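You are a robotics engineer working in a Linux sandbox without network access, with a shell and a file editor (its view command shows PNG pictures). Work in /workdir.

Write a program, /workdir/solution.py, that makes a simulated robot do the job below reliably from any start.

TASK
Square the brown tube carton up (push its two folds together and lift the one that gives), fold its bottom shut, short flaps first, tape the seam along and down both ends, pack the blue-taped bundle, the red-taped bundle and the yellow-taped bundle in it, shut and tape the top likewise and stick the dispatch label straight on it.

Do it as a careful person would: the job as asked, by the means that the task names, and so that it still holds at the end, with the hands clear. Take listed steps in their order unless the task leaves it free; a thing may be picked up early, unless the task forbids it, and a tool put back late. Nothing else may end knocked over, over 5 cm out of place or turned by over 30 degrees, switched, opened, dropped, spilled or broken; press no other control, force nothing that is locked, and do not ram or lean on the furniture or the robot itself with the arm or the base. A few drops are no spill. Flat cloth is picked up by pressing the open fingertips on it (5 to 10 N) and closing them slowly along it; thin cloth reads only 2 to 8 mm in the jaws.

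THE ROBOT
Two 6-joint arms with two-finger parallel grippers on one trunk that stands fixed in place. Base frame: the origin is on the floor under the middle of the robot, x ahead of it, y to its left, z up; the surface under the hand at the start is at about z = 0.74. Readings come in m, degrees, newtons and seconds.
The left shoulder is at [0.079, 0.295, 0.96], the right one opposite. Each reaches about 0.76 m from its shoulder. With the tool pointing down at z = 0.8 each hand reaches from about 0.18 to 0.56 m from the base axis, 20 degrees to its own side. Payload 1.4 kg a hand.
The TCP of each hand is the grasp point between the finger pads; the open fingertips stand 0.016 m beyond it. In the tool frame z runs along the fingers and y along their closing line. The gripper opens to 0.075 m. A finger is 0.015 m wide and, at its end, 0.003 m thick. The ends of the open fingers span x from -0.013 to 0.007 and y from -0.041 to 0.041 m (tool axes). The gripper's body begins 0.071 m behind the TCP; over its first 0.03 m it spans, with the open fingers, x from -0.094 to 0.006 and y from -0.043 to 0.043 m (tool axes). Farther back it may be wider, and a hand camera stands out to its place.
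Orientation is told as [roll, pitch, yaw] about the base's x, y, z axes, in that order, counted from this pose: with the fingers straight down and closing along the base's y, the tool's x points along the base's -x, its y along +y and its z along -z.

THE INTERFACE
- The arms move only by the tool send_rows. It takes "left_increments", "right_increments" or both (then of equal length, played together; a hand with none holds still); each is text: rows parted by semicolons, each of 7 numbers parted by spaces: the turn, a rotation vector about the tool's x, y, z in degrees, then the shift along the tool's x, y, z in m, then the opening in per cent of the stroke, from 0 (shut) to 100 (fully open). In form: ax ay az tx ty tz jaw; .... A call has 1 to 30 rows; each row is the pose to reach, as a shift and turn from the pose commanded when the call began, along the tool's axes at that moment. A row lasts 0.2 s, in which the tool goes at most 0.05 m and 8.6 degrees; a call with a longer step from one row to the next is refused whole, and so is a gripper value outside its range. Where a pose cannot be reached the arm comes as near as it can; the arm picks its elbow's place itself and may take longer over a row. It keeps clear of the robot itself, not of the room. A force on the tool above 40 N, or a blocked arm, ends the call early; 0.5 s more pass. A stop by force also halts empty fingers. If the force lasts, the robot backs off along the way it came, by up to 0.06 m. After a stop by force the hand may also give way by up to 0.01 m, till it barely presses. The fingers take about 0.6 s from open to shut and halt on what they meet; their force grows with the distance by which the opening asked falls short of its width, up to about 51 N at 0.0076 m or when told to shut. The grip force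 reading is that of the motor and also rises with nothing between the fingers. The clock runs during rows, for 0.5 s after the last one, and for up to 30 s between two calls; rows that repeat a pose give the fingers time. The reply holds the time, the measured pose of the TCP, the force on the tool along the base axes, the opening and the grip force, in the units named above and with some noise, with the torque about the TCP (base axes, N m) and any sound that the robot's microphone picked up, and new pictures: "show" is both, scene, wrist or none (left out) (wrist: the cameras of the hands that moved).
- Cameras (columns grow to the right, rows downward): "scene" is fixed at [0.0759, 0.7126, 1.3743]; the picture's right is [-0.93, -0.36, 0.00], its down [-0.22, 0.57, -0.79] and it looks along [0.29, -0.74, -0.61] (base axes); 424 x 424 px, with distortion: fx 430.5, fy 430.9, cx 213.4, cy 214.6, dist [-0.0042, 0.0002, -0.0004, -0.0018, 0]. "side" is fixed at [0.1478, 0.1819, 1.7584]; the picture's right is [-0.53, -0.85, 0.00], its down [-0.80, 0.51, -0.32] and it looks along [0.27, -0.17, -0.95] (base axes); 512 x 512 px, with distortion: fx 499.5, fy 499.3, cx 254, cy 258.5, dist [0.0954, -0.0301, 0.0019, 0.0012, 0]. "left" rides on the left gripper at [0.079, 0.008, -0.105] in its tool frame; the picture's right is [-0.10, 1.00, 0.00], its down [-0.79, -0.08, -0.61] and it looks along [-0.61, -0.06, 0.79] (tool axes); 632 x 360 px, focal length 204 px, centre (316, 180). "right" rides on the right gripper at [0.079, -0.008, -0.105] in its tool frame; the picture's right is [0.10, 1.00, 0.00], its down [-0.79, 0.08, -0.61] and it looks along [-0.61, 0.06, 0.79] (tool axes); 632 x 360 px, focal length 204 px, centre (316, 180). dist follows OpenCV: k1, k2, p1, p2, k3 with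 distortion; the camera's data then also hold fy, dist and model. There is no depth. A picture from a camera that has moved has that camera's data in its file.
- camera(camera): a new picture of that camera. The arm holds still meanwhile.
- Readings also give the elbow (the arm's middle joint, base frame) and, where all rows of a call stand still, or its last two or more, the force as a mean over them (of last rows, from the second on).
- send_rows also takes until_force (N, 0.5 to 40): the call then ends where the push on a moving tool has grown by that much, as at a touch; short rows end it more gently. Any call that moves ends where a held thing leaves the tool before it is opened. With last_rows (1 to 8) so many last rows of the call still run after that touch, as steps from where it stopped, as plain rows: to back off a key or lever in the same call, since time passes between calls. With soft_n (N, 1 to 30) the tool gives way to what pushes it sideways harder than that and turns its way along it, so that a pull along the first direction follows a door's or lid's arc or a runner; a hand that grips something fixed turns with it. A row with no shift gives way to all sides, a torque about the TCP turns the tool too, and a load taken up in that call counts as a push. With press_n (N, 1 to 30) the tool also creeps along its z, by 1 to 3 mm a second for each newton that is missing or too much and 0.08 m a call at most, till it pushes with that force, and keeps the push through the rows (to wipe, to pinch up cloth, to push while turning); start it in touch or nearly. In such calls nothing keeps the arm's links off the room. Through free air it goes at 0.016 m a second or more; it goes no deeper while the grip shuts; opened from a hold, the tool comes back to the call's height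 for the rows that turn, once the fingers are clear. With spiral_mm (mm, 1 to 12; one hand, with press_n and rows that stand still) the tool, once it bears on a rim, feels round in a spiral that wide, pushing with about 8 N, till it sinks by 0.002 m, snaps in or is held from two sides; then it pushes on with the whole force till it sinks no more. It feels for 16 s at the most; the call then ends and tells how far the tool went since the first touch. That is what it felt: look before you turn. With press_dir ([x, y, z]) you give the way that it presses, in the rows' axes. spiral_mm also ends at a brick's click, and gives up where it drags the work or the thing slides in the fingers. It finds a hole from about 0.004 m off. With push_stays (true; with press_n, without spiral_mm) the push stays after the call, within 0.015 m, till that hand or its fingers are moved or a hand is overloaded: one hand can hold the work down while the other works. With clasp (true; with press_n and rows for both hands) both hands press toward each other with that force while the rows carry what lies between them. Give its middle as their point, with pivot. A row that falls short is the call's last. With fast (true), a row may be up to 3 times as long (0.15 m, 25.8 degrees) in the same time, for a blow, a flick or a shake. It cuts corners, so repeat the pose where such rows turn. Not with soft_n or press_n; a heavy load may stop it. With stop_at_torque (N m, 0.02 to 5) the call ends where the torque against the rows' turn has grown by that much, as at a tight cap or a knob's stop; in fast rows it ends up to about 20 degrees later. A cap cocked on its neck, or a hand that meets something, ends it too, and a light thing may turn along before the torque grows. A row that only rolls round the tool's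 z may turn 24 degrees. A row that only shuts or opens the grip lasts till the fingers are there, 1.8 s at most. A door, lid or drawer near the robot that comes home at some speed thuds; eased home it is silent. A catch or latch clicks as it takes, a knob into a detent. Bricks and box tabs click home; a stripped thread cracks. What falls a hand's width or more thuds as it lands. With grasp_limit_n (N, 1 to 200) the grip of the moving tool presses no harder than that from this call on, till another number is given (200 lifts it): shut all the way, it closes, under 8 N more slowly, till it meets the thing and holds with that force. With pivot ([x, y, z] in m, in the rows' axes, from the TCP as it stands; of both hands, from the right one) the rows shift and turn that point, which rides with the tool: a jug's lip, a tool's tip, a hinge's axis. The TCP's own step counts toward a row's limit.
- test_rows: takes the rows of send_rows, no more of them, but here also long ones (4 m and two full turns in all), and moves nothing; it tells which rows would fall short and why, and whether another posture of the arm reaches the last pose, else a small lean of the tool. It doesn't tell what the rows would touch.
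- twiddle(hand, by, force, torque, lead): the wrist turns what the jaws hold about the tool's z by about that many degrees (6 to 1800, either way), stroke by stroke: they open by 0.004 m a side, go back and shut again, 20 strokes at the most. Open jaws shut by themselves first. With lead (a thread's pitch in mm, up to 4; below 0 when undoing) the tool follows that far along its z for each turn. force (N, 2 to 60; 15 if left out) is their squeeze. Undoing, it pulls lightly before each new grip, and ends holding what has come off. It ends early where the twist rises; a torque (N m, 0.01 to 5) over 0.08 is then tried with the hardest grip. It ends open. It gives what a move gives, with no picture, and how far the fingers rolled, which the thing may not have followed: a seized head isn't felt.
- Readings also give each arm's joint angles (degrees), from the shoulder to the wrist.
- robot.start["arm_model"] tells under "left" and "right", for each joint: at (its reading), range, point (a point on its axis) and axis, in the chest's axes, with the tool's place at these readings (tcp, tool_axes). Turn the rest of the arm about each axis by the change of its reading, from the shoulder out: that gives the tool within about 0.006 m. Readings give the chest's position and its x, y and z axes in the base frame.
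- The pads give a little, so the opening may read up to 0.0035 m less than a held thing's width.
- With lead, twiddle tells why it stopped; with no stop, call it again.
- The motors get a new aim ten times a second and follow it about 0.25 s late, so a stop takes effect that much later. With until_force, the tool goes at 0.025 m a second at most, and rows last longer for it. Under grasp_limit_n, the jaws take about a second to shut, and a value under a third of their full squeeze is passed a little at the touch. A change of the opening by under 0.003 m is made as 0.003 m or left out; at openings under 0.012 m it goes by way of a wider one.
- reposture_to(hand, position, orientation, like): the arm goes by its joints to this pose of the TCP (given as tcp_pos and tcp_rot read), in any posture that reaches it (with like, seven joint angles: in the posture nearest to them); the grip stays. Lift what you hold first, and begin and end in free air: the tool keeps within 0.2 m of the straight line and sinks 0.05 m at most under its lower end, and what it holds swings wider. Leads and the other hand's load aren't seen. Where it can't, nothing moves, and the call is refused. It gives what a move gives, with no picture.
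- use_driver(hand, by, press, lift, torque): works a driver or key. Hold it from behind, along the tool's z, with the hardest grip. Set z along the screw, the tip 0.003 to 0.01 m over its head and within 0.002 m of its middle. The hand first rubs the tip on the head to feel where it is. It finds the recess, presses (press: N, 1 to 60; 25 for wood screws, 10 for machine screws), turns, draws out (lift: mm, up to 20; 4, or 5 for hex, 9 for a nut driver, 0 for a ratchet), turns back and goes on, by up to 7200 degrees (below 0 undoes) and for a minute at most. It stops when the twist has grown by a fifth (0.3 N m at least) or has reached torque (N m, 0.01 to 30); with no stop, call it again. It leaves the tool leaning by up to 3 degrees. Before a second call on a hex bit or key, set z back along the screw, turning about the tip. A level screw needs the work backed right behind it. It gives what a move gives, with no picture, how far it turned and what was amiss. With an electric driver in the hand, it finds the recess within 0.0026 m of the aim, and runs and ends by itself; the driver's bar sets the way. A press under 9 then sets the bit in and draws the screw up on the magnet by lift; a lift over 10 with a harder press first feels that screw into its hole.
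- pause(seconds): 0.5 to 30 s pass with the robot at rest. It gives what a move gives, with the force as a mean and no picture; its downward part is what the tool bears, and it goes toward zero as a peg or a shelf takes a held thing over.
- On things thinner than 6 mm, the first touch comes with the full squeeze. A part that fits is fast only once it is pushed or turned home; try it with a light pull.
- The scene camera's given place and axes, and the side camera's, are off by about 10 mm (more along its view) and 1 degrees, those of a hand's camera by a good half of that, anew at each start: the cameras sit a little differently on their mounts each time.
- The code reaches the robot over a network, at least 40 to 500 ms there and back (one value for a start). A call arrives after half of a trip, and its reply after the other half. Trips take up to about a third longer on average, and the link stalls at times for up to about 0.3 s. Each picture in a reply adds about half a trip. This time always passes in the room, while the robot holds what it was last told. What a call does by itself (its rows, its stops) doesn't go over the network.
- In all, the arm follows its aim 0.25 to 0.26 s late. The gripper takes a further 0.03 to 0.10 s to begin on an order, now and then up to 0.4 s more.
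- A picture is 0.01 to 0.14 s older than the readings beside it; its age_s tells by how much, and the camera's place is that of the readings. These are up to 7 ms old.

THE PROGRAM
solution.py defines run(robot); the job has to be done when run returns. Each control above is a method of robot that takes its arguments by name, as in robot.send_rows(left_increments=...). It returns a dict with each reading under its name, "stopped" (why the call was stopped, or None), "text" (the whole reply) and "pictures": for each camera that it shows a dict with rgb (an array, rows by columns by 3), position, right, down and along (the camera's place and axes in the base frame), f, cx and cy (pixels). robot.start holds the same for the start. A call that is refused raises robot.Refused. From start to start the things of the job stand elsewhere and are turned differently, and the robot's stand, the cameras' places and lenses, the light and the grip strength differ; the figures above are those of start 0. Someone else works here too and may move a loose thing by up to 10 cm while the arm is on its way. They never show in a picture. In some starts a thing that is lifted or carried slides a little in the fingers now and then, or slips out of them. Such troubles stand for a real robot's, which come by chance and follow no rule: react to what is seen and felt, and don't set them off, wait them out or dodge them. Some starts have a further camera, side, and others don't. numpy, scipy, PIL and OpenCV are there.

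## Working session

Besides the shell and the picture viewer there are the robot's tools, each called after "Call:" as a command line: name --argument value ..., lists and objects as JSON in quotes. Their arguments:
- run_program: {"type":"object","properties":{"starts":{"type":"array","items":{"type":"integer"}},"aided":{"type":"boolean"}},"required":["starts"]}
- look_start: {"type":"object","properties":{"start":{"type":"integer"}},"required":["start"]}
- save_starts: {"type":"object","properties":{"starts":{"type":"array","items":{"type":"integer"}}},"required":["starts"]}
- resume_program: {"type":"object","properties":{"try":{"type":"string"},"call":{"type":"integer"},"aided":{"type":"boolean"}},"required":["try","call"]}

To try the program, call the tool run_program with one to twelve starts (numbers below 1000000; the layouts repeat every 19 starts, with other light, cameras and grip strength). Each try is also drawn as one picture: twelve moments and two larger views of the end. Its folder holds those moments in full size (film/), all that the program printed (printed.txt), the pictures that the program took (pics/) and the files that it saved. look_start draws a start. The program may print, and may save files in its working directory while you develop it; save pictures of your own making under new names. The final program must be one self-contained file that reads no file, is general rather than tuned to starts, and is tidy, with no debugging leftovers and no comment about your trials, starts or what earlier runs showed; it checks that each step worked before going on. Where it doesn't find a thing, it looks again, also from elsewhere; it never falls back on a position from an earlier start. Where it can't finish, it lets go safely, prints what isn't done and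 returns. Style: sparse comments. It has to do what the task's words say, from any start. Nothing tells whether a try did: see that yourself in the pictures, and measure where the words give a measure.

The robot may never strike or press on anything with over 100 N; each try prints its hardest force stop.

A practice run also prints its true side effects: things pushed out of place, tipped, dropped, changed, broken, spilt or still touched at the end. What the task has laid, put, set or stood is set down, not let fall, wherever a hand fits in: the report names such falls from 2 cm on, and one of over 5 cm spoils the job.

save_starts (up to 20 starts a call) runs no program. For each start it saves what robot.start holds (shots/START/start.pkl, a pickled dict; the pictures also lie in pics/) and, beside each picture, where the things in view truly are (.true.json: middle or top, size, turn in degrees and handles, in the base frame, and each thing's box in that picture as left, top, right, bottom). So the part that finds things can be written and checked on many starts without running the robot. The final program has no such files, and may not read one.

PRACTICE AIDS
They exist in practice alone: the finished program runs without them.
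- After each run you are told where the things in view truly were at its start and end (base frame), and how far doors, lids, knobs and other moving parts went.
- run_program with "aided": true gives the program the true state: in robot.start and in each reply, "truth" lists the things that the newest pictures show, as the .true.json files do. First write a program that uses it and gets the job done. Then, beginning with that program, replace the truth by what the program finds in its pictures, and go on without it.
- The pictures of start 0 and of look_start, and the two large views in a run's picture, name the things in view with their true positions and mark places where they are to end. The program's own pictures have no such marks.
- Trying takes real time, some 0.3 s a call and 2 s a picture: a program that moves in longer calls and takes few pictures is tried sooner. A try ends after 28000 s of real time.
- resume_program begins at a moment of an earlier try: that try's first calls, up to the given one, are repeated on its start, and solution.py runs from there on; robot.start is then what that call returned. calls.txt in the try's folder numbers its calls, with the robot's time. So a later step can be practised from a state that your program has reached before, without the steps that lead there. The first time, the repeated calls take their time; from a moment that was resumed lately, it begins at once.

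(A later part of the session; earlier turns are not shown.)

View /workdir/v/m.png

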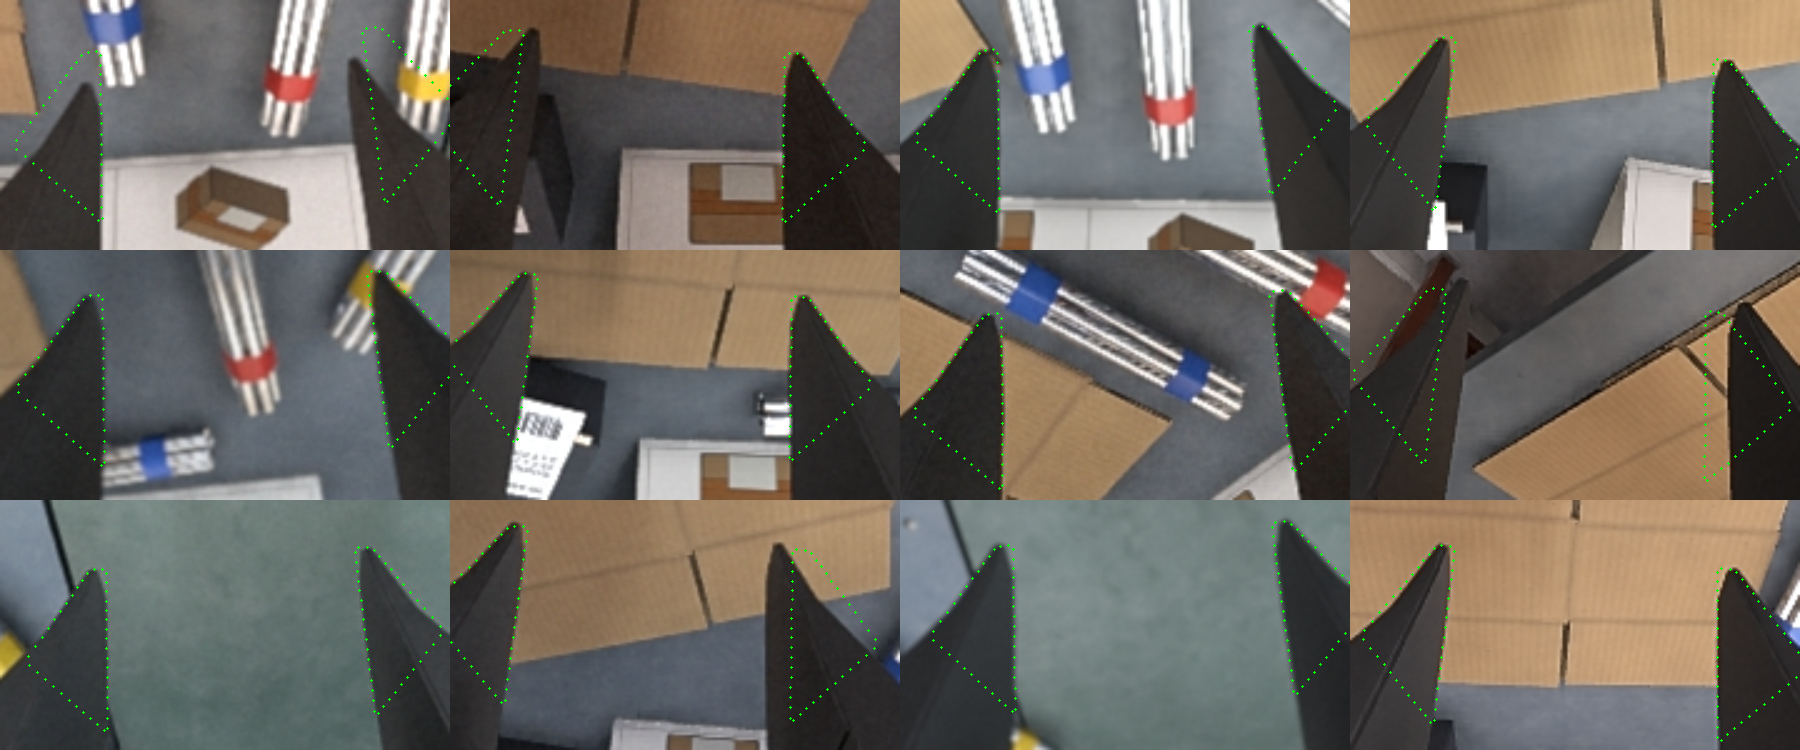

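```bash
cd /workdir; ls; wc -l src/* exp/*
```

```text
__pycache__
col.py
crop.py
exp
fing.py
fitk.py
lib.py
mk.sh
mont.py
ov.py
pics
plan.py
reg.py
rs.py
runs
shots
solution.py
src
start0
study.py
study2.py
t.py
tl.py
v
  183 src/base.py
   96 src/dev.py
  121 src/motion.py
  175 src/sight.py
  112 src/space.py
   31 exp/cal.py
   19 exp/e1.py
   26 exp/e2.py
   22 exp/e3.py
   16 exp/e4.py
   26 exp/e5.py
   21 exp/e6.py
    9 exp/e7.py
   40 exp/e8.py
   12 exp/e9.py
   24 exp/f1.py
   19 exp/f2.py
   22 exp/f3.py
   32 exp/f4.py
   56 exp/flaps.py
   20 exp/g1.py
   16 exp/g2.py
   19 exp/g3.py
    1 exp/r.py
   17 exp/sq.py
   33 exp/stand.py
   21 exp/t1.py
   18 exp/t2.py
   24 exp/turn.py
   38 exp/up.py
   39 exp/up2.py
   43 exp/up3.py
   34 exp/up4.py
   29 exp/up5.py
   24 exp/x.py
 1438 total
```

```bash
cd /workdir; cat src/base.py src/space.py src/motion.py
```

```text
import math

import cv2
import numpy as np
from scipy.optimize import least_squares
from scipy.sparse.csgraph import shortest_path
from scipy.spatial.transform import Rotation

UP = np.array([0.0, 0.0, 1.0])
DOWN_POSE = np.diag([-1.0, 1.0, -1.0])
HANDS = ("left", "right")


def vec(*a):
    return np.array(a, float)


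def unit(v):
    v = np.asarray(v, float)
    return v / (np.linalg.norm(v) + 1e-12)


def turn(axis, deg):
    return Rotation.from_rotvec(unit(axis) * math.radians(deg)).as_matrix()


def rx(deg):
    return turn((1, 0, 0), deg)


def ry(deg):
    return turn((0, 1, 0), deg)


def rz(deg):
    return turn((0, 0, 1), deg)


def rotvec(R):
    return np.degrees(Rotation.from_matrix(R).as_rotvec())


def from_rotvec(v):
    return Rotation.from_rotvec(np.radians(v)).as_matrix()


def wrap(deg, period=360.0):
    return (deg + period / 2) % period - period / 2


def heading(v):
    return math.degrees(math.atan2(v[1], v[0]))


class Pose:
    def __init__(self, p=(0, 0, 0), R=None):
        self.p = np.array(p, float)
        self.R = np.eye(3) if R is None else np.array(R, float)

    def __matmul__(self, o):
        if isinstance(o, Pose):
            return Pose(self.p + (self.R @ o.p[..., None])[..., 0], self.R @ o.R)
        return np.asarray(o, float) @ self.R.T + self.p

    def __getitem__(self, i):
        return Pose(self.p[i], self.R[i])

    def inv(self):
        return Pose(-self.R.T @ self.p, self.R.T)

    def moved(self, *d):
        return Pose(self.p + np.ravel(d), self.R)

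    def turned(self, R, about):
        return Pose(about + R @ (self.p - about), R @ self.R)

    def blend(self, o, t):
        return Pose(self.p + t * (o.p - self.p), self.R @ from_rotvec(t * rotvec(self.R.T @ o.R)))

    def gap(self, o):
        return np.linalg.norm(o.p - self.p), np.linalg.norm(rotvec(self.R.T @ o.R))

    def __repr__(self):
        return "(%.4f %.4f %.4f | %.1f %.1f %.1f)" % (*self.p, *to_rpy(self.R))


def from_rpy(rpy):
    return Rotation.from_euler("xyz", rpy, degrees=True).as_matrix() @ DOWN_POSE


def to_rpy(R):
    M = R @ DOWN_POSE
    return [math.degrees(math.atan2(M[2, 1], M[2, 2])), math.degrees(-math.asin(np.clip(M[2, 0], -1, 1))),
            math.degrees(math.atan2(M[1, 0], M[0, 0]))]


def tool_axes(fingers, camera_side):
    """Orientation with the fingers along one direction and the hand camera toward another."""
    z = unit(fingers)
    x = unit(camera_side - z * np.dot(camera_side, z))
    return np.column_stack([x, np.cross(z, x), z])


def aim(yaw, lean=0.0, roll=0.0):
    """Fingers down, leaning outward along the heading yaw, then rolled about themselves."""
    return rz(yaw) @ ry(-lean) @ DOWN_POSE @ rz(roll)


# ---------------------------------------------------------------- kinematics

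ROOT = {"left": vec(0.06, 0.3, 0.96), "right": vec(0.06, -0.3, 0.96)}
UPPER, FORE, FORE_BEND = 0.264, math.hypot(0.245, 0.06), math.degrees(math.atan2(0.06, 0.245))
WRIST_LINK, WRIST_TO_TCP = 0.074, vec(0.044, 0.0, 0.1663)
LEVEL_POSE = np.array([[0, 0, 1.0], [0, 1, 0], [-1, 0, 0]])
LOW, HIGH = vec(-148, -88, 2, -88, -88, -118), vec(148, 118, 175, 88, 88, 118)


def joints_of(hand, reading):
    q = reading[hand + "_joint angles"]
    s = -1 if hand == "left" else 1
    return vec(s * q[0], q[1], q[3], q[4], -s * (q[5] - 90), s * q[6])


def joint_readings(hand, q):
    s = -1 if hand == "left" else 1
    return [s * q[0], q[1], 0.0, q[2], q[3], 90 - s * q[4], s * q[5]]


def chain(hand, q):
    """Points and axes of the six joints, and the tool's pose."""
    R1 = rz(q[0])
    shoulder = ROOT[hand] + R1 @ vec(0.02, 0, 0)
    elbow = shoulder + R1 @ ry(q[1]) @ vec(0, 0, UPPER)
    R3 = R1 @ ry(q[1] + q[2] - 90)
    knuckle = elbow + R3 @ vec(0.245, 0, 0.06)
    R4 = R3 @ ry(q[3])
    wrist = knuckle + R4 @ vec(WRIST_LINK, 0, 0)
    R6 = R4 @ rz(q[4]) @ rx(q[5]) @ LEVEL_POSE
    points = np.array([ROOT[hand], shoulder, elbow, knuckle, wrist, wrist])
    axes = np.array([UP, R1[:, 1], R1[:, 1], R1[:, 1], R4[:, 2], R6[:, 2]])
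    return points, axes, Pose(wrist + R6 @ WRIST_TO_TCP, R6)


def solve(hand, pose):
    """Joint angles for one or many poses, and their least distance from a limit in degrees (below 0: out of reach)."""
    wx, wy, wz = np.moveaxis(pose.p - pose.R @ WRIST_TO_TCP - ROOT[hand], -1, 0)
    q1 = np.arctan2(wy, wx)
    c, s = np.cos(q1), np.sin(q1)
    across = [c * pose.R[..., 1, k] - s * pose.R[..., 0, k] for k in range(3)]
    pitch = np.arctan2(-pose.R[..., 2, 2], c * pose.R[..., 0, 2] + s * pose.R[..., 1, 2])
    r = np.hypot(wx, wy) - 0.02 - WRIST_LINK * np.cos(pitch)
    z = wz + WRIST_LINK * np.sin(pitch)
    d = np.hypot(r, z)
    bend = np.arccos(np.clip((d * d - UPPER ** 2 - FORE ** 2) / (2 * UPPER * FORE), -1, 1))
    q2 = np.arctan2(r, z) - np.arctan2(FORE * np.sin(bend), UPPER + FORE * np.cos(bend))
    q3 = bend + math.radians(FORE_BEND)
    q = wrap(np.degrees(np.stack([q1, q2, q3, pitch - q2 - q3 + math.pi / 2, np.arcsin(np.clip(across[2], -1, 1)),
                                  np.arctan2(across[0], across[1])], -1)))
    return q, np.minimum(np.minimum(q - LOW, HIGH - q).min(-1), (UPPER + FORE - 0.004 - d) * 500)


TIP = vec(-0.002, 0.0, 0.016)


def at_tip(point, R):
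    return Pose(np.asarray(point, float) - R @ TIP, R)


STIFFNESS = np.radians([80, 80, 80, 11, 10, 10])
LAG = vec(0.2, 0.42, 0.1, 0.15, 0.17, 0.18)
JITTER = vec(0.25, 0.45, 0.3, 0.3, 0.3, 0.3)


def levers(hand, q, point):
    """Joint torques for a unit force along each base axis at a point of the tool."""
    points, axes, pose = chain(hand, q)
    return np.cross(axes, pose @ point - points)


def pushing(hand, pose, force, point=TIP):
    """The command under which the soft arm stands at this pose while it pushes with this force."""
    q = solve(hand, pose)[0]
    return chain(hand, q + levers(hand, q, point) @ np.asarray(force, float) / STIFFNESS)[2]


# ---------------------------------------------------------------- room to move

TABLE = 0.74
FINGER = np.array([(-0.003, 0, 0.009, 0.007), (-0.010, 0, -0.008, 0.012), (-0.022, 0, -0.026, 0.015),
                   (-0.045, 0, -0.046, 0.017), (-0.010, 0, -0.050, 0.017)])
HAND = np.array([(x, y, -0.088, 0.022) for x in (-0.075, -0.012) for y in (-0.024, 0.024)]
                + [(x, y, -0.105, 0.012) for x in (-0.07, -0.02) for y in (-0.053, 0.053)]
                + [(-0.044, 0, -0.125, 0.038), (0.04, 0, -0.125, 0.012), (0.086, 0, -0.113, 0.022)])
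ARM_GAP = 0.035
SWEEP = vec(7, 7, 6, 4.5, 3.5, 2)


class Box:
    def __init__(self, pose, half):
        self.pose, self.half = pose, np.array(half, float)

    def distance(self, points):
        d = np.abs((points - self.pose.p) @ self.pose.R) - self.half
        return np.linalg.norm(np.maximum(d, 0), axis=-1) + np.minimum(d.max(-1), 0)


BEAM = Box(Pose((0.06, 0, 0.805)), (0.12, 0.41, 0.03))
MAST = Box(Pose((-0.047, 0, 1.3)), (0.035, 0.035, 0.5))
FLOOR = Box(Pose((0.5, 0, TABLE - 0.5)), (1, 1, 0.5))


def spins(axis, deg):
    deg = np.asarray(deg, float)
    return Rotation.from_euler(axis, deg.reshape(-1, 1), degrees=True).as_matrix().reshape(deg.shape + (3, 3))


def forward(hand, q):
    """The tool's poses and the elbow, knuckle and wrist for many sets of joint angles."""
    R1 = spins("z", q[..., 0])
    R3 = R1 @ spins("y", q[..., 1] + q[..., 2] - 90)
    R4 = R3 @ spins("y", q[..., 3])
    elbow = ROOT[hand] + 0.02 * R1[..., 0] + UPPER * (R1 @ spins("y", q[..., 1]))[..., 2]
    knuckle = elbow + R3 @ vec(0.245, 0, 0.06)
    wrist = knuckle + WRIST_LINK * R4[..., 0]
    R = R4 @ spins("z", q[..., 4]) @ spins("x", q[..., 5]) @ LEVEL_POSE
    return Pose(wrist + R @ WRIST_TO_TCP, R), elbow, knuckle, wrist


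def balls(hand, q, jaw=0.0, held=None):
    """Centres and radii of balls that fill the fingers, the hand, the arm from the elbow on and what it holds."""
    pose, elbow, knuckle, wrist = forward(hand, q)
    spread = vec(0, jaw * 0.000375, 0, 0)
    tool = np.vstack([FINGER + spread, FINGER - spread, HAND] + ([] if held is None else [held]))
    arm = np.stack([wrist, knuckle] + [elbow + t * (knuckle - elbow) for t in (0, 0.25, 0.5, 0.75)], -2)
    centres = pose.p[..., None, :] + tool[:, :3] @ np.swapaxes(pose.R, -1, -2)
    return np.concatenate([centres, arm], -2), np.append(tool[:, 3], [0.042] + [0.045] * 5)


class Room:
    """What one arm has to keep clear of; its fingers may touch some of the boxes."""

    def __init__(self, hand, boxes=(), touching=(), other=None, jaw=0.0, held=None):
        self.hand, self.boxes, self.touching, self.other, self.jaw, self.held = hand, boxes, touching, other, jaw, held

    def clearance(self, q):
        """The lesser of the joints' margin in degrees and the gap in mm."""
        centres, radii = balls(self.hand, q, self.jaw, self.held)
        score = 3 * np.minimum(q - LOW, HIGH - q).min(-1)
        for first, group in ((0, (BEAM, MAST, *self.boxes)), (2 * len(FINGER), self.touching)):
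            for box in group:
                score = np.minimum(score, 1000 * (box.distance(centres[..., first:, :]) - radii[first:]).min(-1))
        if self.other is not None:
            gaps = np.linalg.norm(centres[..., None, :] - self.other[0], axis=-1) - radii[:, None] - self.other[1]
            score = np.minimum(score, 1000 * (gaps.min((-1, -2)) - ARM_GAP))
        return score

    def ease(self, pose):
        q, margin = solve(self.hand, pose)
        return np.minimum(3 * margin, self.clearance(q))

    def route(self, a, b, gap=25.0):
        """Joint angles that lead from a to b clear of everything, or None."""
        rng = np.random.default_rng(0)
        first, last = self.clearance(a) - 2, self.clearance(b) - 2
        far = lambda u, v: np.linalg.norm((u - v) * SWEEP, axis=-1)
        free = lambda q: self.clearance(q) > np.minimum(gap, np.minimum(first + 0.1 * far(q, a), last + 0.1 * far(q, b)))
        line = lambda u, v: np.linspace(u, v, 2 + int(far(u, v) / 6))
        if free(line(a, b)).all():
            return [a, b]
        for count in (120, 500):
            around = [c + rng.normal(size=(count, 6)) * s / SWEEP for c, s in ((a, 25), (b, 25), (a, 70), (b, 70), ((a + b) / 2, 110))]
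            nodes = np.vstack(around)
            nodes = np.vstack([a, b, nodes[free(nodes)]])
            cost = far(nodes[:, None], nodes) ** 1.3 + 60
            checked = set()
            for _ in range(4 * count):
                before = shortest_path(cost, indices=0, return_predecessors=True)[1]
                way = [1]
                while way[0] > 0:
                    way.insert(0, before[way[0]])
                if way[0] < 0:
                    break
                blocked = [e for e in zip(way, way[1:]) if e not in checked and not free(line(*nodes[list(e)])).all()]
                if not blocked:
                    return list(nodes[way])
                checked.update(set(zip(way, way[1:])) - set(blocked))
                for i, j in blocked:
                    cost[i, j] = cost[j, i] = 0
        return None


def aims(yaws, leans, rolls):
    """Many orientations at once, and their yaw, lean and roll."""
    grid = np.array(np.meshgrid(yaws, leans, rolls, indexing="ij"), float).reshape(3, -1).T
    return spins("z", grid[:, 0]) @ spins("y", -grid[:, 1]) @ DOWN_POSE @ spins("z", grid[:, 2]), grid


# ---------------------------------------------------------------- motion

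OTHER = {"left": "right", "right": "left"}


class Trouble(Exception):
    pass


class Arms:
    def __init__(self, robot):
        self.robot = robot
        self.last = robot.start
        self.cmd = {h: self.read(h) for h in HANDS}
        self.jaw = {h: min(100.0, robot.start[h + "_width"] / 0.00075) for h in HANDS}

    def read(self, hand, reply=None):
        reply = reply or self.last
        return Pose(reply[hand + "_tcp_pos"], from_rpy(reply[hand + "_tcp_rot"]))

    def force(self, hand):
        return np.array(self.last[hand + "_force"])

    def width(self, hand):
        return self.last[hand + "_width"]

    def send(self, rows, **options):
        """rows: for each hand a list of (pose, jaw)."""
        count = max(len(r) for r in rows.values())
        for first in range(0, count, 30):
            text, ends = {}, {}
            for hand, todo in rows.items():
                part = [todo[min(i, len(todo) - 1)] for i in range(first, min(first + 30, count))]
                back = self.cmd[hand].inv()
                steps = [(back @ pose, jaw) for pose, jaw in part]
                text[hand + "_increments"] = ";".join(
                    "%.3f %.3f %.3f %.5f %.5f %.5f %.1f" % (*rotvec(s.R), *s.p, jaw) for s, jaw in steps)
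                ends[hand] = part[-1]
            self.last = self.robot.send_rows(**text, **options)
            for hand, (pose, jaw) in ends.items():
                self.cmd[hand], self.jaw[hand] = pose, jaw
            if self.last["stopped"] or "out of reach" in self.last["text"]:
                for hand in rows:
                    self.cmd[hand] = self.read(hand)
                return False
        return True

    def move(self, speed=0.2, spin=35.0, jaw=None, hold=0, options=None, **paths):
        """Both hands pass their poses in step."""
        paths = {h: p if isinstance(p, list) else [p] for h, p in paths.items()}
        rows = {h: [] for h in paths}
        here = {h: self.cmd[h] for h in paths}
        jaws = {h: (jaw or {}).get(h, self.jaw[h]) for h in paths}
        for k in range(max(len(p) for p in paths.values())):
            goal = {h: p[min(k, len(p) - 1)] for h, p in paths.items()}
            gaps = np.array([here[h].gap(goal[h]) for h in paths]).max(0)
            n = max(1, math.ceil(max(gaps[0] / (0.2 * speed), gaps[1] / (0.2 * spin)) - 1e-6))
            for h in paths:
                rows[h] += [(here[h].blend(goal[h], (i + 1) / n), jaws[h]) for i in range(n)]
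            here = goal
        for h in paths:
            rows[h] += rows[h][-1:] * hold
        return self.send(rows, **(options or {}))

    def grip(self, options=None, **jaws):
        return self.send({h: [(self.cmd[h], j)] for h, j in jaws.items()}, **(options or {}))

    def swing(self, **goals):
        """Moves by the joints, so that every pose on the way is within reach."""
        ends = {h: (solve(h, self.cmd[h])[0], solve(h, g)[0]) for h, g in goals.items()}
        n = 1
        for h, (a, b) in ends.items():
            way = [chain(h, a + (b - a) * t)[2] for t in np.linspace(0, 1, 21)]
            gaps = np.array([u.gap(v) for u, v in zip(way, way[1:])]).max(0) * 20
            n = max(n, math.ceil(max(gaps[0] / 0.045, gaps[1] / 7.8)))
        return self.move(speed=0.245, spin=42, **{
            h: [chain(h, a + (b - a) * (i + 1) / n)[2] for i in range(n)] for h, (a, b) in ends.items()})

    def joints(self, hand):
        return solve(hand, self.cmd[hand])[0]

    def room(self, hand, boxes=(), touching=(), jaw=None, held=None, other=None):
        mate = OTHER[hand]
        q = self.joints(mate) if other is None else solve(mate, other)[0]
        return Room(hand, boxes, touching, balls(mate, q, self.jaw[mate]), self.jaw[hand] if jaw is None else jaw, held)

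    def go(self, hand, goal, boxes, held=None, speed=0.245):
        """Travels to a pose round whatever is in the way."""
        end, margin = solve(hand, goal)
        way = self.room(hand, [FLOOR, *boxes], held=held).route(self.joints(hand), end) if margin > 0 else None
        if way is None:
            raise Trouble("no way for the %s hand" % hand)
        poses = []
        for a, b in zip(way, way[1:]):
            fine = forward(hand, np.linspace(a, b, 21))[0]
            gaps = np.array([fine[i].gap(fine[i + 1]) for i in range(20)]).max(0) * 20
            n = max(1, math.ceil(max(gaps[0] / (0.185 * speed), gaps[1] / (32 * speed))))
            poses += [chain(hand, q)[2] for q in np.linspace(a, b, n + 1)[1:]] + [chain(hand, b)[2]]
        return self.move(speed=0.245, spin=42, **{hand: poses[:-1]})

    def look(self, camera):
        reply = self.robot.camera(camera=camera)
        return reply["pictures"][camera]

    def felt(self, hand, point=TIP):
        """The force with which that point of the tool pushes, from how far the joints give."""
        q = solve(hand, self.read(hand))[0]
        give = (solve(hand, self.cmd[hand])[0] - q) / JITTER
        return np.linalg.lstsq(levers(hand, q, point) / (STIFFNESS * JITTER)[:, None], give, rcond=None)[0]

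    def exact(self, hand, pose, tolerance=0.001, tries=3, speed=0.05):
        """Brings the tool to a pose in free air, making up for the joints' friction."""
        goal = solve(hand, pose)[0]
        for _ in range(tries):
            todo = goal - solve(hand, self.read(hand))[0]
            self.move(speed=speed, **{hand: chain(hand, goal + LAG * np.tanh(todo / 0.15))[2]})
            if (np.abs(self.read(hand).p - pose.p) < tolerance).all():
                return True
        return False
```

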